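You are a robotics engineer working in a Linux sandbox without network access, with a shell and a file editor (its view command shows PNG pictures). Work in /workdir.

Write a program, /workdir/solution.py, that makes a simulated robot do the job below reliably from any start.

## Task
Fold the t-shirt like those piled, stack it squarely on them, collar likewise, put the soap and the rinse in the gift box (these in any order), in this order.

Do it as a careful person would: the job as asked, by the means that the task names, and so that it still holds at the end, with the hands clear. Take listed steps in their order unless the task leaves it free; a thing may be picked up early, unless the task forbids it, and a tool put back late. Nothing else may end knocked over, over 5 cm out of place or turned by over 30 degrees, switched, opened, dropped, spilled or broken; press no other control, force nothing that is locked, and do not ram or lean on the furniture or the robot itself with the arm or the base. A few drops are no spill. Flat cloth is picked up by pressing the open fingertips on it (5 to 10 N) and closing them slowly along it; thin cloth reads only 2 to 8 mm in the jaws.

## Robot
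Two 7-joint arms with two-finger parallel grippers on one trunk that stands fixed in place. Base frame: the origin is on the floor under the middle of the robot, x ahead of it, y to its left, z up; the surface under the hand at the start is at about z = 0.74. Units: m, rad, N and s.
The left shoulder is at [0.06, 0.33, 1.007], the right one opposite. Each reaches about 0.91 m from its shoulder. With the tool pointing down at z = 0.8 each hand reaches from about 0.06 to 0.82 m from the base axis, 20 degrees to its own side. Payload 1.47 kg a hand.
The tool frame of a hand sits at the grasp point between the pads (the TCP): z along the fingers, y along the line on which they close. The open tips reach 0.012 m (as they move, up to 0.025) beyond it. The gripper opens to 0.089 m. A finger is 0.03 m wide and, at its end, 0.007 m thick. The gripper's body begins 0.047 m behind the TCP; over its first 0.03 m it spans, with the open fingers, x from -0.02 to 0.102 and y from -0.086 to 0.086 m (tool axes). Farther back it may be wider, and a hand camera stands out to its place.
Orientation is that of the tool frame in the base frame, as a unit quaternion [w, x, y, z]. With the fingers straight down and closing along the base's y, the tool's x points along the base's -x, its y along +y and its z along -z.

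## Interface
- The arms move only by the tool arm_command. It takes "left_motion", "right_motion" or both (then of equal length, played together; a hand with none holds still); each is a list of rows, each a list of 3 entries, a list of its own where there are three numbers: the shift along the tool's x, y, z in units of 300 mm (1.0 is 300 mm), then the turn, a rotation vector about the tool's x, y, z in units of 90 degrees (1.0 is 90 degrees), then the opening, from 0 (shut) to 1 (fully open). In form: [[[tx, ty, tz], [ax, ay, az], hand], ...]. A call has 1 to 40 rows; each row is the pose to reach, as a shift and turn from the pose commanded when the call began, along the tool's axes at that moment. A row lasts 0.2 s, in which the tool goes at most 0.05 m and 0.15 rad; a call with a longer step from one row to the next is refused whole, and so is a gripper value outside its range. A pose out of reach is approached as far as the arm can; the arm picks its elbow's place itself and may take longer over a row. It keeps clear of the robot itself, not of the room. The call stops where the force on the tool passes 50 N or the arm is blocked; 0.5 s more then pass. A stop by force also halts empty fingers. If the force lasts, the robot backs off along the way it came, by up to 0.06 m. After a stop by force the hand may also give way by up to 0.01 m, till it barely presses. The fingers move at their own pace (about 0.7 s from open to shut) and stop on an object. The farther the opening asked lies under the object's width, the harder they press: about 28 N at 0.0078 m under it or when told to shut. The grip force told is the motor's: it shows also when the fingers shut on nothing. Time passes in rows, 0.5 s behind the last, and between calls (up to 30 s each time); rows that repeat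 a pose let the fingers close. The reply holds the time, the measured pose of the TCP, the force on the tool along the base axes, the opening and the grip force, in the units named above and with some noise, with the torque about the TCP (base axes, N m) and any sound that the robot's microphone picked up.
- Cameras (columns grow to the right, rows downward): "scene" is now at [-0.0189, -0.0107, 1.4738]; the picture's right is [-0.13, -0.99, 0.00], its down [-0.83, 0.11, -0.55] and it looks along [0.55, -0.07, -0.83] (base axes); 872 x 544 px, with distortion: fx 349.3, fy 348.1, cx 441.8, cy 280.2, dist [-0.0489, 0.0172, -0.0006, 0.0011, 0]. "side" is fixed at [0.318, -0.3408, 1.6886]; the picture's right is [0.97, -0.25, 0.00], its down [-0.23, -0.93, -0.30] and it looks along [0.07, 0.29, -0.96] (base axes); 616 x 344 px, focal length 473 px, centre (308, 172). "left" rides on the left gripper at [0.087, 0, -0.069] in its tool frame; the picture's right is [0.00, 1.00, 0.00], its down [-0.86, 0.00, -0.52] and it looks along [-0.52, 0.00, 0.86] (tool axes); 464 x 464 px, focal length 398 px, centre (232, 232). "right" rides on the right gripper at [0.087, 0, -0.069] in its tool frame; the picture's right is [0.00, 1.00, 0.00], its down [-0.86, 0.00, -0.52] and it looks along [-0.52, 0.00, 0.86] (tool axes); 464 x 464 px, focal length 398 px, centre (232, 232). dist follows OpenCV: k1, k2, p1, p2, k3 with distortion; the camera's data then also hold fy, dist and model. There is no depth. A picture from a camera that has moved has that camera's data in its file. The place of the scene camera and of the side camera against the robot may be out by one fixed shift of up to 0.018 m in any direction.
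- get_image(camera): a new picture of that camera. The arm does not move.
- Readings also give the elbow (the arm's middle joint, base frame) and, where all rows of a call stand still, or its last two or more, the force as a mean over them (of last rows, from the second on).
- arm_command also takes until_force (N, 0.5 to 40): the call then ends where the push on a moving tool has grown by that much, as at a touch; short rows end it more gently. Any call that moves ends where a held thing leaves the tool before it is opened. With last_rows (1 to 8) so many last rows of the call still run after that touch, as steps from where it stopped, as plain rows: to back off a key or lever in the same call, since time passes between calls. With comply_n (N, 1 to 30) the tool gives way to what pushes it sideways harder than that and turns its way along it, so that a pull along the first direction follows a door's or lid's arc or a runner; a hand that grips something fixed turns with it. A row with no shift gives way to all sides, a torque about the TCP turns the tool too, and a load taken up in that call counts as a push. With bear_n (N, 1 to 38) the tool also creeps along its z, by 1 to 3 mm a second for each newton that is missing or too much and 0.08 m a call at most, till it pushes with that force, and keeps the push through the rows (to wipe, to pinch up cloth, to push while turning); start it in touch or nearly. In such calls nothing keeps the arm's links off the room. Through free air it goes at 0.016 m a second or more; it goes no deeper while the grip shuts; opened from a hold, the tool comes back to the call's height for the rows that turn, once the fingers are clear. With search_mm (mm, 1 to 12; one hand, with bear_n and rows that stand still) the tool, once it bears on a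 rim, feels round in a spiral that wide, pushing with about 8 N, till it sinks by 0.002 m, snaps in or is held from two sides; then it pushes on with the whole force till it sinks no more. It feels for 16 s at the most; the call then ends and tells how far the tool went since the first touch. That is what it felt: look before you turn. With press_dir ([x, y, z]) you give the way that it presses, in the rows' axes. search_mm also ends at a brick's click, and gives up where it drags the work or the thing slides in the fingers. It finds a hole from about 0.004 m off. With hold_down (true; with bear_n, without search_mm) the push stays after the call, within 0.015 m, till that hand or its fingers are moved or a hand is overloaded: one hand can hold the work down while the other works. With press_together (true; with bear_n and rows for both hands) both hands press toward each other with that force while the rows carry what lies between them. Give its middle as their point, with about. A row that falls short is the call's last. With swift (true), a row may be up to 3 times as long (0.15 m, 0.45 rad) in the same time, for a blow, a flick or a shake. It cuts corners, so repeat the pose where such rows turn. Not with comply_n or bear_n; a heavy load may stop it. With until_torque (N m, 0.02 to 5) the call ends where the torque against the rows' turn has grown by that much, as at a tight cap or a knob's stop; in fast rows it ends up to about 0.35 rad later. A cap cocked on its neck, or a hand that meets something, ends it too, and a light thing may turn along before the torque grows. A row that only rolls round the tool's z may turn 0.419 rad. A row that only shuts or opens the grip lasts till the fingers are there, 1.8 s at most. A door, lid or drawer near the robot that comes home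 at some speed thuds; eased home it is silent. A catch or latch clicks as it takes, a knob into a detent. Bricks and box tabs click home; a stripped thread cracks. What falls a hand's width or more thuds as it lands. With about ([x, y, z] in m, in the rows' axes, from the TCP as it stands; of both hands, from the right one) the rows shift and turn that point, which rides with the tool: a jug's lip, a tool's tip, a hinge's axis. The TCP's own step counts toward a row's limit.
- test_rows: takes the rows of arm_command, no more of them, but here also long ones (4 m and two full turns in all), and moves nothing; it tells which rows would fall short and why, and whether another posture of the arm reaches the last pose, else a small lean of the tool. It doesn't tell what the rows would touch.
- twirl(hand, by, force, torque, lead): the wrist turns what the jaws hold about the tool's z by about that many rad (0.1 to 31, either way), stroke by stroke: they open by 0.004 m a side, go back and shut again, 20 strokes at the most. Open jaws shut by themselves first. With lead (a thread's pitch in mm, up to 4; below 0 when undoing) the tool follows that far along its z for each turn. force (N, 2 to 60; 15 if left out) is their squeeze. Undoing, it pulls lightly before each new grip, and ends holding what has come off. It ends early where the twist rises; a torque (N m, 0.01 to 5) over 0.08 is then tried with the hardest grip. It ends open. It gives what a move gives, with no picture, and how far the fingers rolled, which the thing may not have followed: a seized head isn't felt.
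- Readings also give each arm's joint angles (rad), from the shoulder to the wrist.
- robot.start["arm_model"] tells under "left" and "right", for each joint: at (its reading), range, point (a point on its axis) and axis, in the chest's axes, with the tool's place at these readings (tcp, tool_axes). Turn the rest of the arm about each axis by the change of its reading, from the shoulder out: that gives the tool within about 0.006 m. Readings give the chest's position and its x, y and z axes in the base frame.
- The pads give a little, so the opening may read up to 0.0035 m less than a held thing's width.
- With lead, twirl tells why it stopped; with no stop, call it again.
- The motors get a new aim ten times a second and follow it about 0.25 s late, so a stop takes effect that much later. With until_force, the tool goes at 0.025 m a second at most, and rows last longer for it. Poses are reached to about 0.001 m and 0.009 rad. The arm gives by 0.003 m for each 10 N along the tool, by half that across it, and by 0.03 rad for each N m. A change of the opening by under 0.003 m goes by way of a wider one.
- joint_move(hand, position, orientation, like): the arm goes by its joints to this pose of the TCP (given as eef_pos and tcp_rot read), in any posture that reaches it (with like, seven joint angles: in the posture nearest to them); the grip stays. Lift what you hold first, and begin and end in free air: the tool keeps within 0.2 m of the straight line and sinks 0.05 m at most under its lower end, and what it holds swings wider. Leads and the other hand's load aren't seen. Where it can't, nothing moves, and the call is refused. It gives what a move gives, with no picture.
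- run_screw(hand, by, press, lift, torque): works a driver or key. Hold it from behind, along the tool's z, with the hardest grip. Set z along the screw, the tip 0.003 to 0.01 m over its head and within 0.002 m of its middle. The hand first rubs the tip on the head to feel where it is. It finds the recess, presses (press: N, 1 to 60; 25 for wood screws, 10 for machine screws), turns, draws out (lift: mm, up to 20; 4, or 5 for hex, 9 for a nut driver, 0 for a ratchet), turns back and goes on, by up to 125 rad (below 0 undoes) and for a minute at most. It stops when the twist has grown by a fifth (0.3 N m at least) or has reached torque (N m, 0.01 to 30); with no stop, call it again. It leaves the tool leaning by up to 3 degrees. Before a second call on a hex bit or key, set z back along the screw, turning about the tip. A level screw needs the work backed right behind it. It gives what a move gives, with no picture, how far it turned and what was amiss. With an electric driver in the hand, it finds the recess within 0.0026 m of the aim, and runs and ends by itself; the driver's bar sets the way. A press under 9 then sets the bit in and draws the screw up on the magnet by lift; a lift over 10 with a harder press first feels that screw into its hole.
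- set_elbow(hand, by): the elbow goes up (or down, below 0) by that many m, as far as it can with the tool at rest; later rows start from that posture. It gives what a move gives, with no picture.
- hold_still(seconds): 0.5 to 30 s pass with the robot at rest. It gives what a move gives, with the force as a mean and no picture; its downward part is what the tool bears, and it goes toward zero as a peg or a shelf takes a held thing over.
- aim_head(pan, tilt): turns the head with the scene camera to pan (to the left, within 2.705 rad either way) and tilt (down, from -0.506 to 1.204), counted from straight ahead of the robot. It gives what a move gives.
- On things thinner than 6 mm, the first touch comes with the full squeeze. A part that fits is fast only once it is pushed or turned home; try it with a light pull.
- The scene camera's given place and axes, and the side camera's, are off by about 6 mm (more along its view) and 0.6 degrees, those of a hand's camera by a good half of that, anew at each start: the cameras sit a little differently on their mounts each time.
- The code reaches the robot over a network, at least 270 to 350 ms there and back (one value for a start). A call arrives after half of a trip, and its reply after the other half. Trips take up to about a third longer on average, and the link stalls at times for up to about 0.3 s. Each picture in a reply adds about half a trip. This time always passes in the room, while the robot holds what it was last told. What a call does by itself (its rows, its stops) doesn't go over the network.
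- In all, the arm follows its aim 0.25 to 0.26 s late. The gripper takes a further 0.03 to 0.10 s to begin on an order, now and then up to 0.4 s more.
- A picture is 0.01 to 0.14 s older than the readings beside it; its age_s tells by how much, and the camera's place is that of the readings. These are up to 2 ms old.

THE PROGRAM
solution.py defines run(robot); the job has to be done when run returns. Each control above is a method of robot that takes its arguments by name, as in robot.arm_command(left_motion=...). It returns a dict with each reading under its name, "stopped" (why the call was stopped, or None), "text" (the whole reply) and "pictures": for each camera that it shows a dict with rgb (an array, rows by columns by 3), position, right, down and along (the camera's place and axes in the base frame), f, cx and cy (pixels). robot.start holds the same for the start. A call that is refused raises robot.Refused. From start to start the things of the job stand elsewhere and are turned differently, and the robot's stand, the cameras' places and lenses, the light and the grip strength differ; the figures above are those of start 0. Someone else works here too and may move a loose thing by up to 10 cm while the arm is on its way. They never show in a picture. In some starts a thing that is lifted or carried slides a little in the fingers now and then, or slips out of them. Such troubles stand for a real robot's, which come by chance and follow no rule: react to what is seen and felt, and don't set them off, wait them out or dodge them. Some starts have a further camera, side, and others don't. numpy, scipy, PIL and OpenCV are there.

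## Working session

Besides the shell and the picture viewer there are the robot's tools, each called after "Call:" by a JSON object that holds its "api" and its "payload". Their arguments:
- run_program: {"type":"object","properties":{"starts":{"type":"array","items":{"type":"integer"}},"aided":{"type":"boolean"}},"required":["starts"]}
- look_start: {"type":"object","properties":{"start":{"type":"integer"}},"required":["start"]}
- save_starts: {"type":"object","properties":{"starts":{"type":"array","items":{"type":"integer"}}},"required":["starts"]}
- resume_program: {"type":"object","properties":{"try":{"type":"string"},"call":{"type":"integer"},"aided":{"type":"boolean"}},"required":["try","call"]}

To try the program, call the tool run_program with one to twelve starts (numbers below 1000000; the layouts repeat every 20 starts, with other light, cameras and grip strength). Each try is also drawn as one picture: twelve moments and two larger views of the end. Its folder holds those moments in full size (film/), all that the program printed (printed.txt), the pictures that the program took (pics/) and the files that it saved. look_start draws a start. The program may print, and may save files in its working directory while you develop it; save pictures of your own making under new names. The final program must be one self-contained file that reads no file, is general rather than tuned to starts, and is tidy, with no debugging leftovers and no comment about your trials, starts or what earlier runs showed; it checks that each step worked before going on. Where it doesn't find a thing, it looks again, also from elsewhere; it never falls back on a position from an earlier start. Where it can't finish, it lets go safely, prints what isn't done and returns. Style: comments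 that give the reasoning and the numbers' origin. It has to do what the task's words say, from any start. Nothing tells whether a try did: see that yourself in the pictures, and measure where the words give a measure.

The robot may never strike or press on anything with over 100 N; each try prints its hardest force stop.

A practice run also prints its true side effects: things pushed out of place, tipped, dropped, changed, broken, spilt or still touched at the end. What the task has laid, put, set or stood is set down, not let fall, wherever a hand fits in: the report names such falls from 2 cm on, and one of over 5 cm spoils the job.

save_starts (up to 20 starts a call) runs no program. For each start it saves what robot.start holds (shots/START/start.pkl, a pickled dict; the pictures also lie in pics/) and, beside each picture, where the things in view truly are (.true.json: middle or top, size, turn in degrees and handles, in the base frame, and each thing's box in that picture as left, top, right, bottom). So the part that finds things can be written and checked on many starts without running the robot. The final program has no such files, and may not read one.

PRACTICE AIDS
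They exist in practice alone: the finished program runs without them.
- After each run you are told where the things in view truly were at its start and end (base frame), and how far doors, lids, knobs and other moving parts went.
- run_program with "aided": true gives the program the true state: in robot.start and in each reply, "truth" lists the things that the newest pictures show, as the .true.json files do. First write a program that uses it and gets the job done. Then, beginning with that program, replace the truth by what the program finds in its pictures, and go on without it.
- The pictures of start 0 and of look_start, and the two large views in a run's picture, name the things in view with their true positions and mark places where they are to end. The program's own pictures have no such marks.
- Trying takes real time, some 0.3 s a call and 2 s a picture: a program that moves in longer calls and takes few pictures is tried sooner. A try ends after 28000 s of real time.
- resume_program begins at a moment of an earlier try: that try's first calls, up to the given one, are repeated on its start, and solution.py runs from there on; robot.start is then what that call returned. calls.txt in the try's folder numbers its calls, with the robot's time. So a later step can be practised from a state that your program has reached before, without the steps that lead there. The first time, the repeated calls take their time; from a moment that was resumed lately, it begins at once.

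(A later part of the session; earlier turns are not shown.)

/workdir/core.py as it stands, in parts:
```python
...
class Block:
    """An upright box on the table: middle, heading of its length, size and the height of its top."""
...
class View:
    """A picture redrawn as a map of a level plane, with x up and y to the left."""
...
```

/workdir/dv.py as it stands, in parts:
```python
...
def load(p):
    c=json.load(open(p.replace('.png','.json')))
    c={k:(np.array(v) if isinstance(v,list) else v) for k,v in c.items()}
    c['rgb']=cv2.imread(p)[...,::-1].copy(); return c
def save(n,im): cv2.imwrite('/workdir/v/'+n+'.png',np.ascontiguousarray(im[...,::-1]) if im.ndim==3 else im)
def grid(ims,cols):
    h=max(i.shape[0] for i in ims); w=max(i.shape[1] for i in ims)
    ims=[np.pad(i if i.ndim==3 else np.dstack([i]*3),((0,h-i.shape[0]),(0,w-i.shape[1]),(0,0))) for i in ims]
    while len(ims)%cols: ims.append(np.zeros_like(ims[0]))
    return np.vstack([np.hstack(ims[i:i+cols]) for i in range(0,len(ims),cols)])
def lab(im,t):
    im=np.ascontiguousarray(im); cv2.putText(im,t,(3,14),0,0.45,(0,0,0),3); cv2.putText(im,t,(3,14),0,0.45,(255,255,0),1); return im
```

```bash
cd /workdir; cat src/dev.py src/exp.py src/exp_fold.py; cat runs/007_start200/log.txt; cat data.py dv.py sheet.py lg.sh
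```

```text
import os, time, pickle
N = int(os.getcwd().split('start')[-1].split('_')[0]) if 'start' in os.getcwd() else 0
T0 = time.time(); NV = [0]
def P(*a):
    with open('log.txt', 'a') as f: print(*a, file=f)
def log(*a):
    if a and isinstance(a[0], Arms):
        s = a[0]; L = s.reply
        def one(h):
            st = s.state[h]; e = arm_shape(h, st[:3], st[3], st[None, 4:6], 0.04)[0][0, -2]
            return f"{h[0]}:{np.round(st[:3],3).tolist()} y={st[3]:.2f} l={np.round(st[4:6],2).tolist()} g={s.gap(h):.4f} F={s.force(h).tolist()} e={norm(e-L[h+'_elbow']):.2f}"
        R = {h: a[3].get(h) or [s.state[h]] * len(next(iter(a[3].values()))) for h in HANDS}
        def cl(p, q):
            B = [arm_shape(h, r[:3], r[3], r[None, 4:6], r[6])[0][0] for h, r in zip(HANDS, (p, q))]
            return (norm(B[0][:, None] - B[1]) - RADII[:, None] - RADII).min()
        c = min(cl(p, q) for p, q in zip(R['left'], R['right']))
        P(f"c={c:.2f}[{time.time()-T0:5.0f}s t={L['t']:.1f}] {a[1]} {'STOP' if L['stopped'] else ''}{' SHORT' if a[2] else ''}", one('left'), one('right'))
        for l in L['text'].split('\n'):
            if l and not any(l.startswith(k) for k in ('t:', 'left_', 'right_', 'chest', 'head pan', 'left joints', 'right joints')): P('   >', l[:200])
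    elif a and a[0] == 'view':
        v = a[1]; im = np.clip(v.rgb, 0, 255).astype(np.uint8).copy()
        cv2.imwrite(f'view{NV[0]:02d}.png', im[..., ::-1]); pickle.dump((v.cam, v.centre, v.z), open(f'view{NV[0]:02d}.pkl', 'wb')); P('view', NV[0], np.round(v.centre, 3)); NV[0] += 1
    else:
        with np.printoptions(precision=3, suppress=True): P(*a)
EDGES = {16: .35, 2: .3, 7: .3, 9: .3, 14: .3, 1: .25, 3: .25, 12: .25, 18: .25}
def truth_scene(job):
    T = job.robot.get_image(camera='scene')['truth']
    job.edge = EDGES.get(N % 20, 0.2)
    for t in T:
        n = t['name']
        if n.startswith('tie'): job.spot = np.array(t['centre'][:2])
        elif 'stock' in n:
            if t['centre'][2] > 0.79: job.pile = Block(t['centre'], math.radians(t['yaw'] + 90), t['size'][1::-1], t['foot_top_z'][1])
        elif n == 'bandana':
            c = np.array(t['corners'])[:, :2]; job.others[n] = Block((c.min(0) + c.max(0)) / 2, 0, c.max(0) - c.min(0), 0.82)
        elif 'centre' in t and 'board' not in n:
            job.others[n] = Block(t['centre'], math.radians(t['yaw']), t['size'][:2], t['foot_top_z'][1])
    log(job.pile, job.others)
def run(robot):
    job = Job(robot); D = {}; A = job.arms
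    robot.aim_head(pan=0, tilt=0.95)
    PARKED['left'] = [0.50, 0.42, 1.0]; PARKED['right'] = [0.50, -0.42, 1.0]
    job.travel({h: dict(z=1.05, yaw=math.pi) for h in HANDS}, job.parking())
    for h in HANDS:
        q = A.reply[h + '_joint angles']; p, ax = A.tcp(A.state[h]); x, y, z, w = Rotation.from_matrix(ax).as_quat()
        try:
            A.reply = robot.joint_move(hand=h, position=p.tolist(), orientation=[w, x, y, z], like=[0, 0.2, 0, 1.5, 0, 1.3, 0])
            P(h, q, A.reply[h + '_joint angles'], A.reply['t'], A.reply['text'][-200:]); A.adopt(h)
        except robot.Refused as e: P('refused', e)
    truth_scene(job)
    T = {}
    def tr():
        for t in robot.get_image(camera='right').get('truth', []): T[t['name'] + ('T' if 'top' in t else '')] = t
    D['head'] = job.picture('scene')
    job.travel({h: job.viewpoint(h, np.array([0.5, y, TABLE]), 0.58) for h, y in zip(HANDS, (0.33, -0.33))})
    D['L'], D['R'] = job.picture('left'), job.picture('right'); tr()
    D['C'] = job.look_down(np.array([0.48, 0.0]))
    for k, dy in (('P0', -0.08), ('P1', 0.08)): D[k] = job.look_down(job.pile.centre + [0, dy], 0.5)
    for n in ('soap', 'rinse', 'gift box'):
        if n not in T: continue
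        c = np.array(T[n]['centre'][:2])
        D[n] = job.look_down(c, 0.30, 'right')
        if n != 'gift box':
            job.travel({'right': dict(p=[*c, 0.87], yaw=math.pi, lean=(0, 0), gap=0.07)}); D[n + '2'] = job.picture('right')
    P(A.reply['right_joint angles'], A.reply['left_joint angles'])
    pickle.dump((D, T, vars(job.pile)), open('survey.pkl', 'wb'))
def run(robot):
    V, L = N // 20 % 6, int(N % 20 == 13)
    X.update([[dict(across=0, half=1, carry=0), dict(across=0, half=0, carry=0)],
              [dict(across=0, lean=0.6, half=1, carry=4), dict(across=0, lean=0.6, half=0, carry=4)],
              [dict(across=1, sweep=0.025, half=1, carry=0), dict(across=1, sweep=0.025, half=0, carry=0)],
              [dict(across=1, lean=0.6, half=0, carry=0), dict(across=1, lean=0.6, half=1, carry=0)],
              [dict(across=1, gap=0.03, sweep=0.025, half=0, carry=0, cgap=0.07), dict(across=1, gap=0.03, sweep=0.025, half=1, carry=0, cgap=0.07)],
              [dict(across=0, gap=0.028, half=1, carry=1), dict(across=1, half=1, carry=0, cgap=0.04)]][V][L])
    X.update(lays=3, flat=0.24)
    log(X)
    job = Job(robot)
    robot.aim_head(pan=0, tilt=0.95)
    job.travel({h: dict(z=1.05, yaw=math.pi) for h in HANDS}, job.parking())
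    truth_scene(job)
    job.stack(*job.fold())
c=0.27[    7s t=6.1] travel  l:[0.5, 0.42, 1.0] y=3.14 l=[0.0, 0.0] g=0.0889 F=[0.0, -0.2, 0.9] e=0.02 r:[0.5, -0.42, 1.0] y=3.14 l=[0.0, 0.0] g=0.0885 F=[-0.4, -1.4, 0.3] e=0.02
left [0.253, -0.133, -0.426, 2.002, -0.061, 1.262, -0.152] [-0.202, -0.098, 0.003, 1.984, -0.002, 1.255, -0.199] 7.8 .984, 0.066, 1.257, -0.258]
right_elbow: [0.0848, -0.317, 1.304]
chest position: [0.0001, 0.0001, 1.0068]
chest axes: [[1.0, 0.0, 0.0], [0.0, 1.0, 0.0], [0.0, 0.0, 1.0]]
head pan, tilt: [0.002, 0.949]
right [-0.803, -0.119, 0.569, 1.984, 0.066, 1.257, -0.258] [-0.241, -0.099, 0.038, 1.984, 0.003, 1.255, -0.204] 10.3 84, 0.003, 1.255, -0.204]
right_elbow: [0.0798, -0.3326, 1.3047]
chest position: [0.0001, 0.0001, 1.0068]
chest axes: [[1.0, 0.0, 0.0], [0.0, 1.0, 0.0], [0.0, 0.0, 1.0]]
head pan, tilt: [0.002, 0.949]
Block([0.422, 0.398],-24.0,[0.229, 0.189],0.811) {'soap': Block([0.541, -0.335],-105.0,[0.04, 0.062],0.773), 'rinse': Block([0.579, -0.168],179.0,[0.036, 0.036],0.783), 'bandana': Block([0.6, -0.455],0.0,[0.216, 0.096],0.820), 'gift box': Block([0.348, -0.293],-93.0,[0.125, 0.15],0.784)}
c=0.48[   21s t=13.7] travel  l:[0.473, 0.33, 1.195] y=3.14 l=[0.54, 0.0] g=0.0889 F=[0.2, -0.5, 0.3] e=0.02 r:[0.473, -0.33, 1.195] y=3.14 l=[0.54, 0.0] g=0.0885 F=[-0.5, -0.2, 0.1] e=0.03
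c=0.25[   30s t=18.9] look  l:[0.453, 0.0, 1.195] y=3.14 l=[0.54, 0.0] g=0.0889 F=[0.5, -0.5, -0.6] e=0.05 r:[0.5, -0.42, 1.0] y=3.14 l=[0.0, 0.0] g=0.0885 F=[-0.4, -0.5, 0.1] e=0.00
c=0.25[   35s t=21.4] look  l:[0.395, 0.318, 1.115] y=3.14 l=[0.54, 0.0] g=0.0889 F=[0.3, 0.7, -0.7] e=0.01 r:[0.5, -0.42, 1.0] y=3.14 l=[0.0, 0.0] g=0.0885 F=[-0.3, 0.5, 0.1] e=0.00
c=0.45[   39s t=24.3] look  l:[0.395, 0.478, 1.115] y=3.14 l=[0.54, 0.0] g=0.0889 F=[-0.3, 0.7, 0.4] e=0.15 r:[0.5, -0.42, 1.0] y=3.14 l=[0.0, 0.0] g=0.0885 F=[-0.6, 0.5, 1.1] e=0.00
c=0.45[   44s t=27.5] look  l:[0.5, 0.42, 1.0] y=3.14 l=[0.0, 0.0] g=0.0889 F=[0.5, 0.4, 0.2] e=0.01 r:[0.514, -0.335, 0.915] y=3.14 l=[0.54, 0.0] g=0.0885 F=[0.4, -0.5, 0.2] e=0.01
c=0.53[   48s t=29.9] travel  l:[0.5, 0.42, 1.0] y=3.14 l=[0.0, 0.0] g=0.0889 F=[-0.1, 0.0, -0.9] e=0.01 r:[0.541, -0.335, 0.87] y=3.14 l=[0.0, 0.0] g=0.0699 F=[-0.1, 0.2, 0.1] e=0.01
c=0.42[   52s t=32.0] look  l:[0.5, 0.42, 1.0] y=3.14 l=[0.0, 0.0] g=0.0889 F=[1.1, 0.3, 0.1] e=0.01 r:[0.552, -0.168, 0.915] y=3.14 l=[0.54, 0.0] g=0.0888 F=[-0.7, -0.6, 1.0] e=0.01
c=0.42[   56s t=34.8] travel  l:[0.5, 0.42, 1.0] y=3.14 l=[0.0, 0.0] g=0.0889 F=[0.1, -0.3, -0.2] e=0.01 r:[0.579, -0.168, 0.87] y=3.14 l=[0.0, 0.0] g=0.0702 F=[-0.2, -0.2, 0.1] e=0.03
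[-0.016, 0.335, 0.353, 1.845, -0.134, 0.986, 0.396] [0.169, -0.105, -0.365, 1.991, -0.033, 1.25, -0.18]
from devcore import *
import dv,glob
from dv import save,grid,lab
def getview(f,pile=None):
    cam,c,z=pickle.load(open(f,'rb')); v=View(cam,c,z=z); m=opened(v.dyed(),1)
    parts=blobs(m); parts=[p for p in parts if p.sum()*v.res**2>0.004]
    v.set_cloth(min(parts,key=lambda p:norm(v.grid[p].mean(0)-c))); return v
def oldview(f):
    cam=dv.load(f); cam['gain']=white_balance(cam['rgb']); v=View(cam,[0.45,0.03]); parts=[p for p in blobs(opened(v.dyed(),1)) if p.sum()*v.res**2>0.004]
    v.set_cloth(min(parts,key=lambda p:norm(v.grid[p].mean(0)-v.centre))); return v
def img(v): return np.clip(v.rgb,0,255).astype(np.uint8).copy()
def pt(v,p): return tuple(np.round(v.px(p)).astype(int).tolist())
import json,glob,sys,os,pickle
from lib import *
def load(p):
    c=json.load(open(p.replace('.png','.json')))
    c={k:(np.array(v) if isinstance(v,list) else v) for k,v in c.items()}
    c['rgb']=cv2.imread(p)[...,::-1].copy(); return c
def save(n,im): cv2.imwrite('/workdir/v/'+n+'.png',np.ascontiguousarray(im[...,::-1]) if im.ndim==3 else im)
def grid(ims,cols):
    h=max(i.shape[0] for i in ims); w=max(i.shape[1] for i in ims)
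    ims=[np.pad(i if i.ndim==3 else np.dstack([i]*3),((0,h-i.shape[0]),(0,w-i.shape[1]),(0,0))) for i in ims]
    while len(ims)%cols: ims.append(np.zeros_like(ims[0]))
    return np.vstack([np.hstack(ims[i:i+cols]) for i in range(0,len(ims),cols)])
def lab(im,t):
    im=np.ascontiguousarray(im); cv2.putText(im,t,(3,14),0,0.45,(0,0,0),3); cv2.putText(im,t,(3,14),0,0.45,(255,255,0),1); return im
import sys
from dv import *
run=sys.argv[1]; starts=sys.argv[2].split(','); S=int(sys.argv[3]) if len(sys.argv)>3 else 230; sel=sys.argv[4] if len(sys.argv)>4 else ':'
rows=[]
for s in starts:
    fs=eval('sorted(glob.glob(f"runs/{run}_start{s}/view*.png"))['+sel+']')
    rows.append([lab(cv2.resize(cv2.imread(f)[30:-30,30:-30,::-1],(S,S),interpolation=cv2.INTER_AREA),s+':'+f[-6:-4]) for f in fs])
n=max(map(len,rows)); z=np.zeros((S,S,3),np.uint8)
save('a',grid([im for r in rows for im in r+[z]*(n-len(r))],n))
grep -vE "\] look|^view|\] over|\] travel" /workdir/runs/$1/log.txt | sed 's/np.float64//g; s/array//g; s/, /,/g; s/ e=[0-9.]*//g; s/l=\[-*0.0,-*0.0\] //g; s/l:\[0.4,0.4,1.0\][^r]*r:/r:/; s/r:\[0.4,-0.4,1.0\].*//' | cut -c1-${2:-200}
```

Call:
{"api": "run_program", "payload": {"starts": [210,211,212,213,214,215,216,217,218,219], "aided": true}}

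```text
start 210: the program ran to its end; ended at 31 s after 24 calls; force stops 0; side effects: none; picture: runs/008_start210/film.png
truly, at the start (base frame, m): tie-dyed t-shirt middle [0.461, -0.066, 0.772], its own corners (two of the hem, then the upper outer ends) [[0.382, -0.07, 0.741], [0.454, -0.062, 0.741], [0.51, -0.164, 0.741], [0.406, 0.011, 0.741]], the middle of its top edge [0.545, -0.088, 0.745], 20% lying open; soap middle [0.458, -0.242, 0.752], turned 67.0 degrees; gift box top [0.372, -0.389, 0.753], turned -93.0 degrees; rinse middle [0.489, -0.342, 0.785], turned -112.0 degrees; gift box middle [0.372, -0.389, 0.766], turned -93.0 degrees; gift board middle [0.442, -0.393, 0.744], turned -93.0 degrees; bandana middle [0.586, -0.56, 0.765], its own corners [[0.565, -0.58, 0.741], [0.492, -0.507, 0.747], [0.572, -0.609, 0.765], [0.709, -0.566, 0.741]], 17% lying open; folded stock shirt middle [0.414, 0.282, 0.801], turned -81.0 degrees; folded stock shirt middle [0.414, 0.276, 0.78], turned -80.0 degrees
truly, at the end (base frame, m): tie-dyed t-shirt middle [0.461, -0.066, 0.772], its own corners (two of the hem, then the upper outer ends) [[0.382, -0.07, 0.741], [0.454, -0.062, 0.741], [0.51, -0.164, 0.741], [0.406, 0.011, 0.741]], the middle of its top edge [0.545, -0.088, 0.745], 20% lying open; soap middle [0.458, -0.242, 0.752], turned 67.0 degrees; gift box top [0.372, -0.389, 0.753], turned -93.0 degrees; rinse middle [0.489, -0.342, 0.785], turned -112.0 degrees; gift board middle [0.442, -0.393, 0.744], turned -93.0 degrees; gift box middle [0.372, -0.389, 0.766], turned -93.0 degrees; bandana middle [0.586, -0.56, 0.765], its own corners [[0.565, -0.58, 0.741], [0.492, -0.507, 0.747], [0.572, -0.609, 0.765], [0.709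, -0.566, 0.741]], 17% lying open; folded stock shirt middle [0.414, 0.282, 0.801], turned -81.0 degrees; folded stock shirt middle [0.414, 0.276, 0.78], turned -80.0 degrees; folded stock shirt middle [0.425, 0.288, 0.759], turned -82.0 degrees; market board middle [0.418, 0.282, 0.744], turned -81.0 degrees

start 211: the program ran to its end; ended at 33 s after 24 calls; force stops 0; side effects: none; picture: runs/008_start211/film.png
truly, at the start (base frame, m): tie-dyed t-shirt middle [0.461, 0.084, 0.772], its own corners (two of the hem, then the upper outer ends) [[0.382, 0.08, 0.741], [0.454, 0.088, 0.741], [0.51, -0.014, 0.741], [0.406, 0.161, 0.741]], the middle of its top edge [0.545, 0.062, 0.745], 20% lying open; soap middle [0.471, -0.241, 0.761], turned -74.0 degrees; gift box top [0.476, -0.123, 0.75], turned -80.0 degrees; rinse middle [0.705, -0.3, 0.776], turned -85.0 degrees; gift board middle [0.403, -0.243, 0.744], turned -92.0 degrees; gift box middle [0.476, -0.122, 0.763], turned -80.0 degrees; bandana middle [0.586, -0.41, 0.765], its own corners [[0.565, -0.43, 0.741], [0.492, -0.357, 0.747], [0.572, -0.459, 0.765], [0.708, -0.416, 0.741]], 17% lying open
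truly, at the end (base frame, m): tie-dyed t-shirt middle [0.461, 0.084, 0.772], its own corners (two of the hem, then the upper outer ends) [[0.382, 0.08, 0.741], [0.454, 0.088, 0.741], [0.51, -0.014, 0.741], [0.406, 0.161, 0.741]], the middle of its top edge [0.545, 0.062, 0.745], 20% lying open; soap middle [0.471, -0.241, 0.761], turned -74.0 degrees; gift box top [0.476, -0.123, 0.75], turned -80.0 degrees; rinse middle [0.705, -0.3, 0.776], turned -85.0 degrees; bandana middle [0.586, -0.41, 0.765], its own corners [[0.565, -0.43, 0.741], [0.492, -0.357, 0.747], [0.572, -0.459, 0.765], [0.708, -0.416, 0.741]], 17% lying open; folded stock shirt middle [0.401, 0.429, 0.801], turned -107.0 degrees; folded stock shirt middle [0.399, 0.424, 0.78], turned -106.0 degrees; folded stock shirt middle [0.408, 0.424, 0.759], turned -108.0 degrees; market board middle [0.405, 0.427, 0.744], turned -107.0 degrees; gift box middle [0.476, -0.122, 0.763], turned -80.0 degrees; gift board middle [0.403, -0.243, 0.744], turned -92.0 degrees

start 212: the program ran to its end; ended at 31 s after 24 calls; force stops 0; side effects: none; picture: runs/008_start212/film.png
truly, at the start (base frame, m): tie-dyed t-shirt middle [0.505, 0.016, 0.772], its own corners (two of the hem, then the upper outer ends) [[0.584, 0.021, 0.741], [0.512, 0.012, 0.741], [0.456, 0.114, 0.741], [0.56, -0.061, 0.741]], the middle of its top edge [0.421, 0.038, 0.745], 21% lying open; soap middle [0.537, -0.272, 0.761], turned 150.0 degrees; gift box top [0.398, -0.283, 0.753], turned -90.0 degrees; rinse middle [0.689, -0.236, 0.758], turned 89.0 degrees; gift box middle [0.398, -0.283, 0.766], turned -90.0 degrees; gift board middle [0.468, -0.283, 0.744], turned -90.0 degrees; bandana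 middle [0.636, -0.46, 0.765], its own corners [[0.615, -0.48, 0.741], [0.542, -0.407, 0.747], [0.622, -0.509, 0.765], [0.758, -0.466, 0.741]], 17% lying open
truly, at the end (base frame, m): tie-dyed t-shirt middle [0.505, 0.016, 0.772], its own corners (two of the hem, then the upper outer ends) [[0.584, 0.021, 0.741], [0.512, 0.012, 0.741], [0.456, 0.114, 0.741], [0.56, -0.061, 0.741]], the middle of its top edge [0.421, 0.038, 0.745], 21% lying open; soap middle [0.537, -0.272, 0.761], turned 150.0 degrees; gift box top [0.398, -0.283, 0.753], turned -90.0 degrees; rinse middle [0.689, -0.236, 0.758], turned 89.0 degrees; folded stock shirt middle [0.419, 0.395, 0.801], turned -95.0 degrees; folded stock shirt middle [0.417, 0.389, 0.78], turned -94.0 degrees; bandana middle [0.636, -0.46, 0.765], its own corners [[0.615, -0.48, 0.741], [0.542, -0.407, 0.747], [0.622, -0.509, 0.765], [0.758, -0.466, 0.741]], 17% lying open; gift board middle [0.468, -0.283, 0.744], turned -90.0 degrees; folded stock shirt middle [0.427, 0.388, 0.759], turned -97.0 degrees; market board middle [0.423, 0.393, 0.744], turned -95.0 degrees; gift box middle [0.398, -0.283, 0.766], turned -90.0 degrees

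start 213: the program ran to its end; ended at 32 s after 24 calls; force stops 0; side effects: none; picture: runs/008_start213/film.png
truly, at the start (base frame, m): tie-dyed t-shirt middle [0.461, 0.034, 0.772], its own corners (two of the hem, then the upper outer ends) [[0.382, 0.03, 0.741], [0.454, 0.038, 0.741], [0.51, -0.064, 0.741], [0.406, 0.111, 0.741]], the middle of its top edge [0.545, 0.012, 0.745], 20% lying open; soap middle [0.476, -0.292, 0.761], turned 77.0 degrees; gift box top [0.352, -0.275, 0.753], turned -101.0 degrees; rinse middle [0.584, -0.291, 0.785], turned 124.0 degrees; bandana middle [0.586, -0.46, 0.765], its own corners [[0.565, -0.48, 0.741], [0.492, -0.407, 0.747], [0.572, -0.509, 0.765], [0.708, -0.466, 0.741]], 17% lying open; gift board middle [0.421, -0.289, 0.744], turned -101.0 degrees; gift box middle [0.352, -0.275, 0.766], turned -101.0 degrees; folded stock shirt middle [0.422, 0.349, 0.801], turned -87.0 degrees; folded stock shirt middle [0.422, 0.343, 0.78], turned -86.0 degrees; folded stock shirt middle [0.434, 0.35, 0.759], turned -89.0 degrees; market board middle [0.426, 0.348, 0.744], turned -88.0 degrees
truly, at the end (base frame, m): tie-dyed t-shirt middle [0.461, 0.034, 0.772], its own corners (two of the hem, then the upper outer ends) [[0.382, 0.03, 0.741], [0.454, 0.038, 0.741], [0.51, -0.064, 0.741], [0.406, 0.111, 0.741]], the middle of its top edge [0.545, 0.012, 0.745], 20% lying open; soap middle [0.476, -0.292, 0.761], turned 77.0 degrees; gift box top [0.352, -0.275, 0.753], turned -101.0 degrees; rinse middle [0.584, -0.291, 0.785], turned 124.0 degrees; bandana middle [0.586, -0.46, 0.765], its own corners [[0.565, -0.48, 0.741], [0.492, -0.407, 0.747], [0.572, -0.509, 0.765], [0.708, -0.466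, 0.741]], 17% lying open; gift board middle [0.421, -0.289, 0.744], turned -101.0 degrees; folded stock shirt middle [0.422, 0.349, 0.801], turned -87.0 degrees; folded stock shirt middle [0.422, 0.343, 0.78], turned -86.0 degrees; gift box middle [0.352, -0.275, 0.766], turned -101.0 degrees; folded stock shirt middle [0.434, 0.35, 0.759], turned -89.0 degrees; market board middle [0.426, 0.348, 0.744], turned -88.0 degrees

start 214: the program ran to its end; ended at 34 s after 24 calls; force stops 0; side effects: none; picture: runs/008_start214/film.png
truly, at the start (base frame, m): tie-dyed t-shirt middle [0.555, -0.084, 0.772], its own corners (two of the hem, then the upper outer ends) [[0.634, -0.08, 0.741], [0.562, -0.088, 0.741], [0.506, 0.014, 0.741], [0.61, -0.161, 0.741]], the middle of its top edge [0.471, -0.062, 0.745], 21% lying open; soap middle [0.682, -0.353, 0.761], turned 8.0 degrees; gift box top [0.524, -0.321, 0.753], turned -179.0 degrees; rinse middle [0.65, -0.227, 0.776], turned 119.0 degrees; gift box middle [0.524, -0.321, 0.766], turned -179.0 degrees; folded stock shirt middle [0.522, 0.219, 0.801], turned -97.0 degrees; gift board middle [0.518, -0.383, 0.744], turned -90.0 degrees; folded stock shirt middle [0.52, 0.213, 0.78], turned -95.0 degrees; folded stock shirt middle [0.53, 0.211, 0.759], turned -98.0 degrees; market board middle [0.526, 0.217, 0.744], turned -97.0 degrees
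truly, at the end (base frame, m): tie-dyed t-shirt middle [0.555, -0.084, 0.772], its own corners (two of the hem, then the upper outer ends) [[0.634, -0.08, 0.741], [0.562, -0.088, 0.741], [0.506, 0.014, 0.741], [0.61, -0.161, 0.741]], the middle of its top edge [0.471, -0.062, 0.745], 21% lying open; soap middle [0.682, -0.353, 0.761], turned 8.0 degrees; gift box top [0.524, -0.321, 0.753], turned -179.0 degrees; rinse middle [0.65, -0.227, 0.776], turned 119.0 degrees; gift box middle [0.524, -0.321, 0.766], turned -179.0 degrees; gift board middle [0.518, -0.383, 0.744], turned -90.0 degrees; folded stock shirt middle [0.522, 0.219, 0.801], turned -97.0 degrees; folded stock shirt middle [0.52, 0.213, 0.78], turned -95.0 degrees; folded stock shirt middle [0.53, 0.211, 0.759], turned -98.0 degrees; market board middle [0.526, 0.217, 0.744], turned -97.0 degrees; bandana middle [0.686, -0.56, 0.765], its own corners [[0.665, -0.58, 0.741], [0.592, -0.507, 0.747], [0.672, -0.609, 0.765], [0.808, -0.566, 0.741]], 17% lying open

start 215: the program ran to its end; ended at 35 s after 24 calls; force stops 0; side effects: none; picture: runs/008_start215/film.png
truly, at the start (base frame, m): tie-dyed t-shirt middle [0.461, -0.016, 0.772], its own corners (two of the hem, then the upper outer ends) [[0.382, -0.02, 0.741], [0.454, -0.012, 0.741], [0.51, -0.114, 0.741], [0.406, 0.061, 0.741]], the middle of its top edge [0.545, -0.038, 0.745], 20% lying open; soap middle [0.611, -0.237, 0.757], turned 171.0 degrees; gift box top [0.357, -0.313, 0.753], turned -90.0 degrees; rinse middle [0.656, -0.345, 0.758], turned -87.0 degrees; bandana middle [0.586, -0.51, 0.765], its own corners [[0.565, -0.53, 0.741], [0.492, -0.457, 0.747], [0.572, -0.559, 0.765], [0.709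, -0.516, 0.741]], 17% lying open; gift box middle [0.357, -0.313, 0.766], turned -90.0 degrees; gift board middle [0.427, -0.313, 0.744], turned -90.0 degrees; folded stock shirt middle [0.42, 0.308, 0.801], turned -88.0 degrees; folded stock shirt middle [0.419, 0.302, 0.78], turned -87.0 degrees
truly, at the end (base frame, m): tie-dyed t-shirt middle [0.461, -0.016, 0.772], its own corners (two of the hem, then the upper outer ends) [[0.382, -0.02, 0.741], [0.454, -0.012, 0.741], [0.51, -0.114, 0.741], [0.406, 0.061, 0.741]], the middle of its top edge [0.545, -0.038, 0.745], 20% lying open; soap middle [0.611, -0.237, 0.757], turned 171.0 degrees; gift box top [0.357, -0.313, 0.753], turned -90.0 degrees; rinse middle [0.656, -0.345, 0.758], turned -87.0 degrees; bandana middle [0.586, -0.51, 0.765], its own corners [[0.565, -0.53, 0.741], [0.492, -0.457, 0.747], [0.572, -0.559, 0.765], [0.709, -0.516, 0.741]], 17% lying open; folded stock shirt middle [0.42, 0.308, 0.801], turned -88.0 degrees; gift board middle [0.427, -0.313, 0.744], turned -90.0 degrees; folded stock shirt middle [0.419, 0.302, 0.78], turned -87.0 degrees; folded stock shirt middle [0.43, 0.308, 0.759], turned -90.0 degrees; market board middle [0.424, 0.307, 0.744], turned -88.0 degrees; gift box middle [0.357, -0.313, 0.766], turned -90.0 degrees

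start 216: the program ran to its end; ended at 33 s after 24 calls; force stops 0; side effects: none; picture: runs/008_start216/film.png
truly, at the start (base frame, m): tie-dyed t-shirt middle [0.611, -0.016, 0.772], its own corners (two of the hem, then the upper outer ends) [[0.532, -0.02, 0.741], [0.604, -0.012, 0.741], [0.66, -0.114, 0.741], [0.556, 0.061, 0.741]], the middle of its top edge [0.695, -0.038, 0.745], 20% lying open; soap middle [0.711, -0.371, 0.761], turned 47.0 degrees; gift box top [0.519, -0.339, 0.753], turned -89.0 degrees; rinse middle [0.698, -0.204, 0.758], turned -178.0 degrees; gift box middle [0.519, -0.339, 0.766], turned -89.0 degrees; gift board middle [0.589, -0.337, 0.744], turned -89.0 degrees; bandana middle [0.736, -0.51, 0.765], its own corners [[0.715, -0.53, 0.741], [0.642, -0.457, 0.747], [0.722, -0.559, 0.765], [0.858, -0.516, 0.741]], 17% lying open
truly, at the end (base frame, m): tie-dyed t-shirt middle [0.611, -0.016, 0.772], its own corners (two of the hem, then the upper outer ends) [[0.532, -0.02, 0.741], [0.604, -0.012, 0.741], [0.66, -0.114, 0.741], [0.556, 0.061, 0.741]], the middle of its top edge [0.695, -0.038, 0.745], 20% lying open; soap middle [0.711, -0.371, 0.761], turned 47.0 degrees; gift box top [0.519, -0.339, 0.753], turned -89.0 degrees; rinse middle [0.698, -0.204, 0.758], turned -178.0 degrees; gift board middle [0.589, -0.337, 0.744], turned -89.0 degrees; folded stock shirt middle [0.551, 0.356, 0.801], turned -73.0 degrees; folded stock shirt middle [0.552, 0.35, 0.78], turned -71.0 degrees; gift box middle [0.519, -0.339, 0.766], turned -89.0 degrees; folded stock shirt middle [0.561, 0.36, 0.759], turned -74.0 degrees; market board middle [0.556, 0.356, 0.744], turned -73.0 degrees; bandana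 middle [0.736, -0.51, 0.765], its own corners [[0.715, -0.53, 0.741], [0.642, -0.457, 0.747], [0.722, -0.559, 0.765], [0.858, -0.516, 0.741]], 17% lying open

start 217: the program ran to its end; ended at 34 s after 24 calls; force stops 0; side effects: none; picture: runs/008_start217/film.png
truly, at the start (base frame, m): tie-dyed t-shirt middle [0.455, -0.034, 0.772], its own corners (two of the hem, then the upper outer ends) [[0.534, -0.029, 0.741], [0.462, -0.038, 0.741], [0.406, 0.064, 0.741], [0.51, -0.111, 0.741]], the middle of its top edge [0.371, -0.012, 0.745], 21% lying open; soap middle [0.599, -0.345, 0.757], turned 178.0 degrees; gift box top [0.348, -0.333, 0.753], turned -90.0 degrees; rinse middle [0.484, -0.271, 0.785], turned -179.0 degrees; bandana middle [0.586, -0.51, 0.765], its own corners [[0.565, -0.53, 0.741], [0.492, -0.457, 0.747], [0.572, -0.559, 0.765], [0.709, -0.516, 0.741]], 17% lying open; gift board middle [0.418, -0.333, 0.744], turned -90.0 degrees; gift box middle [0.348, -0.333, 0.766], turned -90.0 degrees; folded stock shirt middle [0.441, 0.287, 0.801], turned -62.0 degrees; folded stock shirt middle [0.443, 0.282, 0.78], turned -61.0 degrees
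truly, at the end (base frame, m): tie-dyed t-shirt middle [0.455, -0.034, 0.772], its own corners (two of the hem, then the upper outer ends) [[0.534, -0.029, 0.741], [0.462, -0.038, 0.741], [0.406, 0.064, 0.741], [0.51, -0.111, 0.741]], the middle of its top edge [0.371, -0.012, 0.745], 21% lying open; soap middle [0.599, -0.345, 0.757], turned 178.0 degrees; gift box top [0.348, -0.333, 0.753], turned -90.0 degrees; rinse middle [0.484, -0.271, 0.785], turned -179.0 degrees; gift board middle [0.418, -0.333, 0.744], turned -90.0 degrees; gift box middle [0.348, -0.333, 0.766], turned -90.0 degrees; folded stock shirt middle [0.441, 0.287, 0.801], turned -62.0 degrees; folded stock shirt middle [0.443, 0.282, 0.78], turned -61.0 degrees; bandana middle [0.586, -0.51, 0.765], its own corners [[0.565, -0.53, 0.741], [0.492, -0.457, 0.747], [0.572, -0.559, 0.765], [0.709, -0.516, 0.741]], 17% lying open; folded stock shirt middle [0.449, 0.286, 0.759], turned -63.0 degrees; market board middle [0.446, 0.288, 0.744], turned -62.0 degrees

start 218: the program ran to its end; ended at 34 s after 24 calls; force stops 0; side effects: none; picture: runs/008_start218/film.png
truly, at the start (base frame, m): tie-dyed t-shirt middle [0.511, 0.034, 0.772], its own corners (two of the hem, then the upper outer ends) [[0.432, 0.03, 0.741], [0.504, 0.038, 0.741], [0.56, -0.064, 0.741], [0.456, 0.111, 0.741]], the middle of its top edge [0.595, 0.012, 0.745], 20% lying open; soap middle [0.666, -0.232, 0.758], turned -111.0 degrees; gift box top [0.411, -0.288, 0.753], turned -87.0 degrees; rinse middle [0.536, -0.309, 0.785], turned -157.0 degrees; gift box middle [0.411, -0.288, 0.766], turned -87.0 degrees; gift board middle [0.481, -0.285, 0.744], turned -87.0 degrees; folded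 stock shirt middle [0.466, 0.351, 0.801], turned -109.0 degrees; folded stock shirt middle [0.463, 0.346, 0.78], turned -108.0 degrees
truly, at the end (base frame, m): tie-dyed t-shirt middle [0.511, 0.034, 0.772], its own corners (two of the hem, then the upper outer ends) [[0.432, 0.03, 0.741], [0.504, 0.038, 0.741], [0.56, -0.064, 0.741], [0.456, 0.111, 0.741]], the middle of its top edge [0.595, 0.012, 0.745], 20% lying open; soap middle [0.666, -0.232, 0.758], turned -111.0 degrees; gift box top [0.411, -0.288, 0.753], turned -87.0 degrees; rinse middle [0.536, -0.309, 0.785], turned -157.0 degrees; gift board middle [0.481, -0.285, 0.744], turned -87.0 degrees; gift box middle [0.411, -0.288, 0.766], turned -87.0 degrees; bandana middle [0.636, -0.46, 0.765], its own corners [[0.615, -0.48, 0.741], [0.542, -0.407, 0.747], [0.622, -0.509, 0.765], [0.758, -0.466, 0.741]], 17% lying open; folded stock shirt middle [0.466, 0.351, 0.801], turned -109.0 degrees; folded stock shirt middle [0.463, 0.346, 0.78], turned -108.0 degrees; folded stock shirt middle [0.473, 0.348, 0.759], turned -111.0 degrees; market board middle [0.47, 0.349, 0.744], turned -109.0 degrees

start 219: the program ran to its end; ended at 34 s after 24 calls; force stops 0; side effects: none; picture: runs/008_start219/film.png
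truly, at the start (base frame, m): tie-dyed t-shirt middle [0.461, 0.034, 0.772], its own corners (two of the hem, then the upper outer ends) [[0.382, 0.03, 0.741], [0.454, 0.038, 0.741], [0.51, -0.064, 0.741], [0.406, 0.111, 0.741]], the middle of its top edge [0.545, 0.012, 0.745], 20% lying open; soap middle [0.6, -0.284, 0.758], turned -145.0 degrees; gift box top [0.35, -0.304, 0.753], turned -91.0 degrees; rinse middle [0.479, -0.177, 0.776], turned 48.0 degrees; bandana middle [0.586, -0.46, 0.765], its own corners [[0.565, -0.48, 0.741], [0.492, -0.407, 0.747], [0.572, -0.509, 0.765], [0.708, -0.466, 0.741]], 17% lying open; gift box middle [0.35, -0.304, 0.766], turned -91.0 degrees; gift board middle [0.42, -0.305, 0.744], turned -91.0 degrees; folded stock shirt middle [0.409, 0.353, 0.801], turned -95.0 degrees; folded stock shirt middle [0.408, 0.348, 0.78], turned -94.0 degrees
truly, at the end (base frame, m): tie-dyed t-shirt middle [0.461, 0.034, 0.772], its own corners (two of the hem, then the upper outer ends) [[0.382, 0.03, 0.741], [0.454, 0.038, 0.741], [0.51, -0.064, 0.741], [0.406, 0.111, 0.741]], the middle of its top edge [0.545, 0.012, 0.745], 20% lying open; soap middle [0.6, -0.284, 0.758], turned -145.0 degrees; gift box top [0.35, -0.304, 0.753], turned -91.0 degrees; rinse middle [0.479, -0.177, 0.776], turned 48.0 degrees; gift board middle [0.42, -0.305, 0.744], turned -91.0 degrees; gift box middle [0.35, -0.304, 0.766], turned -91.0 degrees; folded stock shirt middle [0.409, 0.353, 0.801], turned -95.0 degrees; folded stock shirt middle [0.408, 0.348, 0.78], turned -94.0 degrees; folded stock shirt middle [0.418, 0.346, 0.759], turned -97.0 degrees; market board middle [0.413, 0.352, 0.744], turned -95.0 degrees; bandana middle [0.586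, -0.46, 0.765], its own corners [[0.565, -0.48, 0.741], [0.492, -0.407, 0.747], [0.572, -0.509, 0.765], [0.708, -0.466, 0.741]], 17% lying open
```

```bash
cd /workdir; cat > sv.py <<'E'
from data import *
def survey(n):
    f=glob.glob(f'runs/00[78]_start{200+n}/survey.pkl')[0]
    D,T,p=pickle.load(open(f,'rb')); return D,T,Block(p['centre'],p['angle'],p['size'],p['top'])
def bal(c): return np.clip(c['rgb']*c['gain'],0,255).astype(np.uint8)
E
python - <<'E'
from sv import *
D,T,p=survey(0)
print(T.keys()); print(T['soap'],T['rinse'],T['gift box'])
ims=[lab(bal(D[k]),k) for k in D if k!='head']
save('a',np.vstack([grid([cv2.resize(i,(348,348),interpolation=cv2.INTER_AREA) for i in ims],5)]))
save('b',bal(D['head']))
E
```

```text
dict_keys(['tie-dyed t-shirt', 'soap', 'gift boxT', 'rinse', 'folded stock shirt'])Traceback (most recent call last):
  File "<stdin>", line 3, in <module>
KeyError: 'gift box'
```

View /workdir/v/a.png

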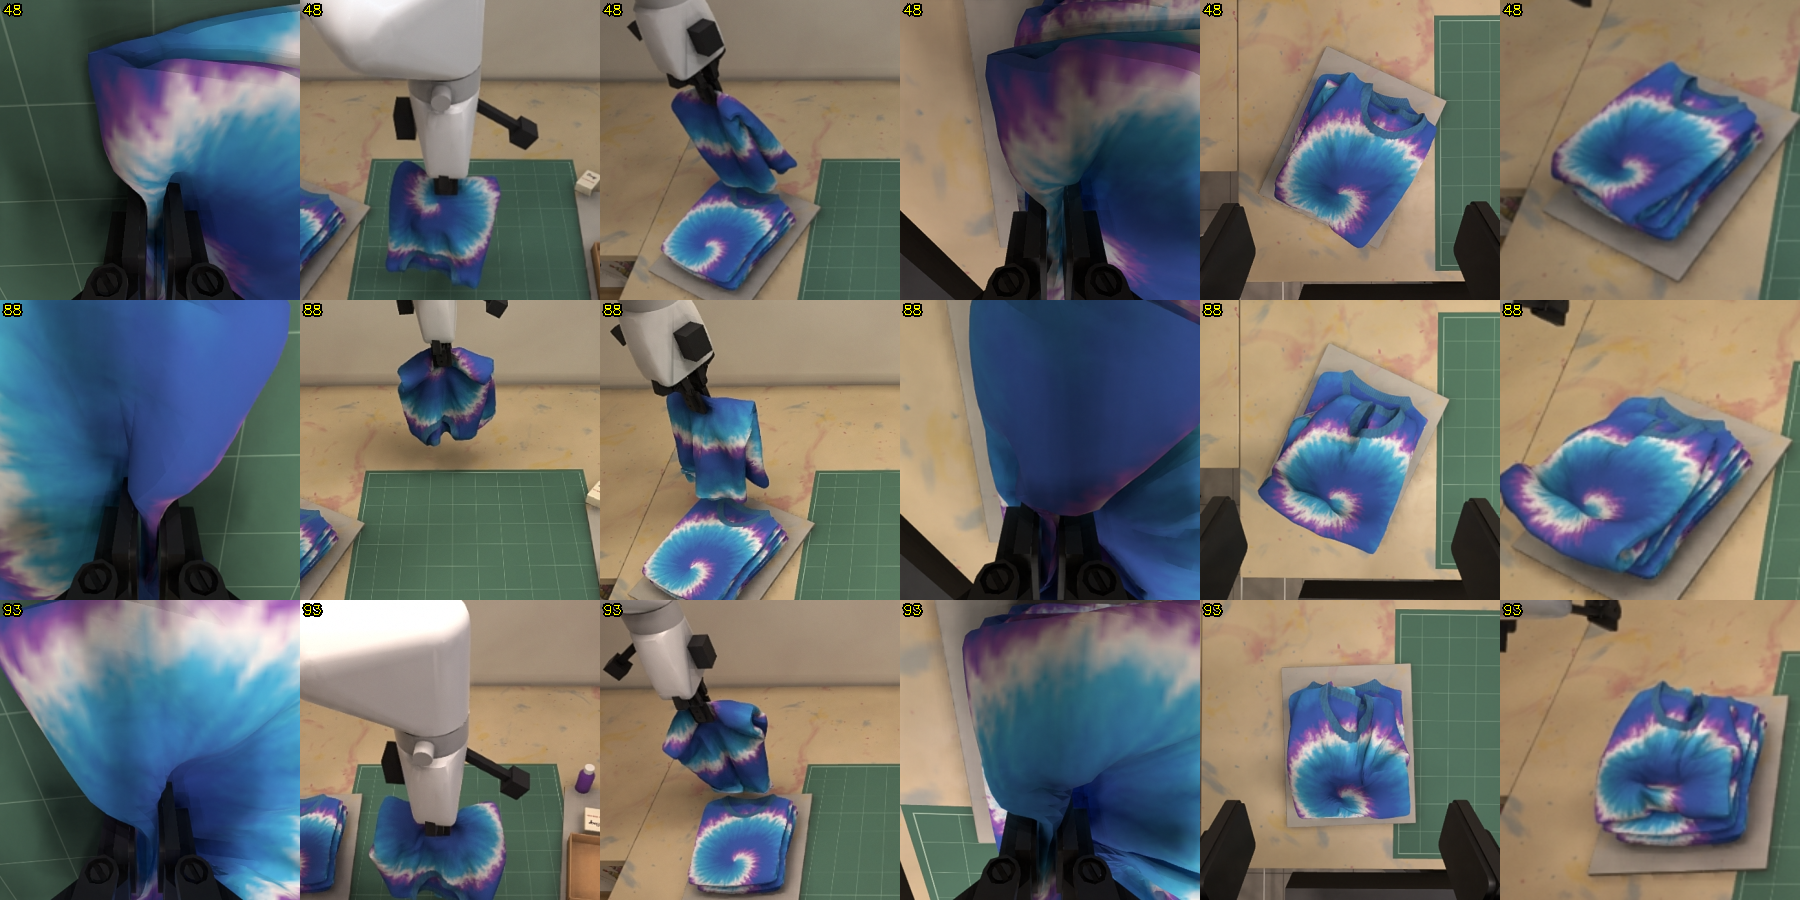

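View /workdir/v/b.png

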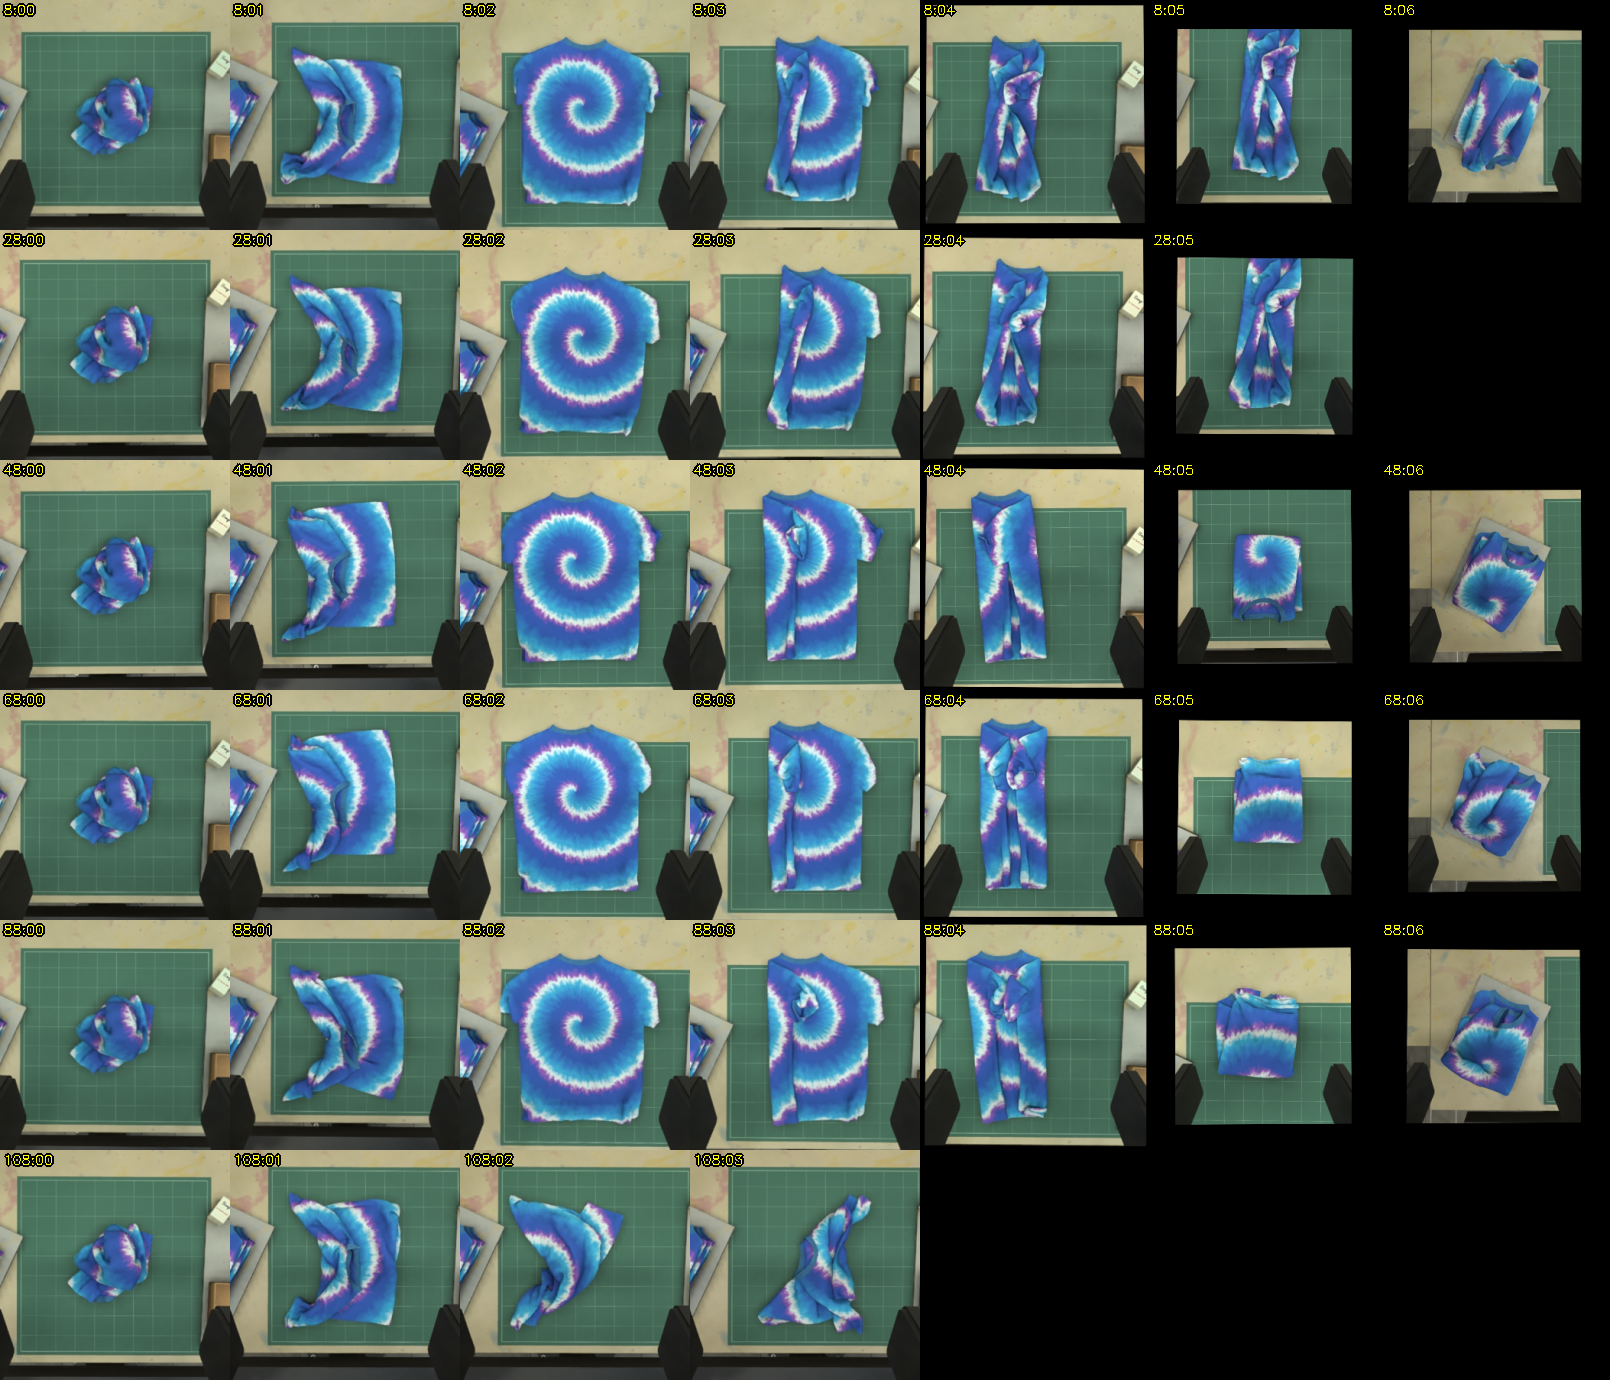

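```bash
cd /workdir; python - <<'E'
from sv import *
D,T,p=survey(0)
print(T['soap'],T['rinse'],T['gift boxT'])
ims=[lab(bal(D[k]),k) for k in D if k!='head']
save('a',np.vstack([grid([cv2.resize(i,(348,348),interpolation=cv2.INTER_AREA) for i in ims],5)]))
ims=[]
for n in range(20):
    D,T,p=survey(n); v=View(D['R'],[0.52,-0.3],half=0.3,z=0.76); ims.append(lab(img(v),str(n)))
    print(n,list(D), end=' ') if len(D)!=11 else 0
save('b',grid(ims,5))
E
```

```text
{'name': 'soap', 'centre': [0.541, -0.335, 0.761], 'size': [0.04, 0.062, 0.024], 'yaw': -105.0, 'tilt': 0, 'foot_top_z': [0.749, 0.773]} {'name': 'rinse', 'centre': [0.579, -0.168, 0.758], 'size': [0.036, 0.036, 0.073], 'yaw': 179.0, 'tilt': 90, 'foot_top_z': [0.732, 0.783]} {'name': 'gift box', 'top': [0.348, -0.293, 0.753], 'size': [0.119, 0.144], 'yaw': -93.0}
0 ['head', 'L', 'R', 'C', 'P0', 'P1', 'soap', 'soap2', 'rinse', 'rinse2'] 1 ['head', 'L', 'R', 'C', 'P0', 'P1', 'soap', 'soap2', 'rinse', 'rinse2'] 2 ['head', 'L', 'R', 'C', 'P0', 'P1', 'soap', 'soap2', 'rinse', 'rinse2'] 3 ['head', 'L', 'R', 'C', 'P0', 'P1', 'soap', 'soap2', 'rinse', 'rinse2'] 4 ['head', 'L', 'R', 'C', 'P0', 'P1', 'soap', 'soap2', 'rinse', 'rinse2'] 5 ['head', 'L', 'R', 'C', 'P0', 'P1', 'soap', 'soap2', 'rinse', 'rinse2'] 6 ['head', 'L', 'R', 'C', 'P0', 'P1', 'soap', 'soap2', 'rinse', 'rinse2'] 7 ['head', 'L', 'R', 'C', 'P0', 'P1', 'soap', 'soap2', 'rinse', 'rinse2'] 8 ['head', 'L', 'R', 'C', 'P0', 'P1', 'soap', 'soap2', 'rinse', 'rinse2'] 9 ['head', 'L', 'R', 'C', 'P0', 'P1', 'soap', 'soap2', 'rinse', 'rinse2'] 10 ['head', 'L', 'R', 'C', 'P0', 'P1', 'soap', 'soap2', 'rinse', 'rinse2'] 11 ['head', 'L', 'R', 'C', 'P0', 'P1', 'soap', 'soap2', 'rinse', 'rinse2'] 12 ['head', 'L', 'R', 'C', 'P0', 'P1', 'soap', 'soap2', 'rinse', 'rinse2'] 13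 ['head', 'L', 'R', 'C', 'P0', 'P1', 'soap', 'soap2', 'rinse', 'rinse2'] 14 ['head', 'L', 'R', 'C', 'P0', 'P1', 'soap', 'soap2', 'rinse', 'rinse2'] 15 ['head', 'L', 'R', 'C', 'P0', 'P1', 'soap', 'soap2', 'rinse', 'rinse2'] 16 ['head', 'L', 'R', 'C', 'P0', 'P1', 'soap', 'soap2', 'rinse', 'rinse2'] 17 ['head', 'L', 'R', 'C', 'P0', 'P1', 'soap', 'soap2', 'rinse', 'rinse2'] 18 ['head', 'L', 'R', 'C', 'P0', 'P1', 'soap', 'soap2', 'rinse', 'rinse2'] 19 ['head', 'L', 'R', 'C', 'P0', 'P1', 'soap', 'soap2', 'rinse', 'rinse2'] 
```

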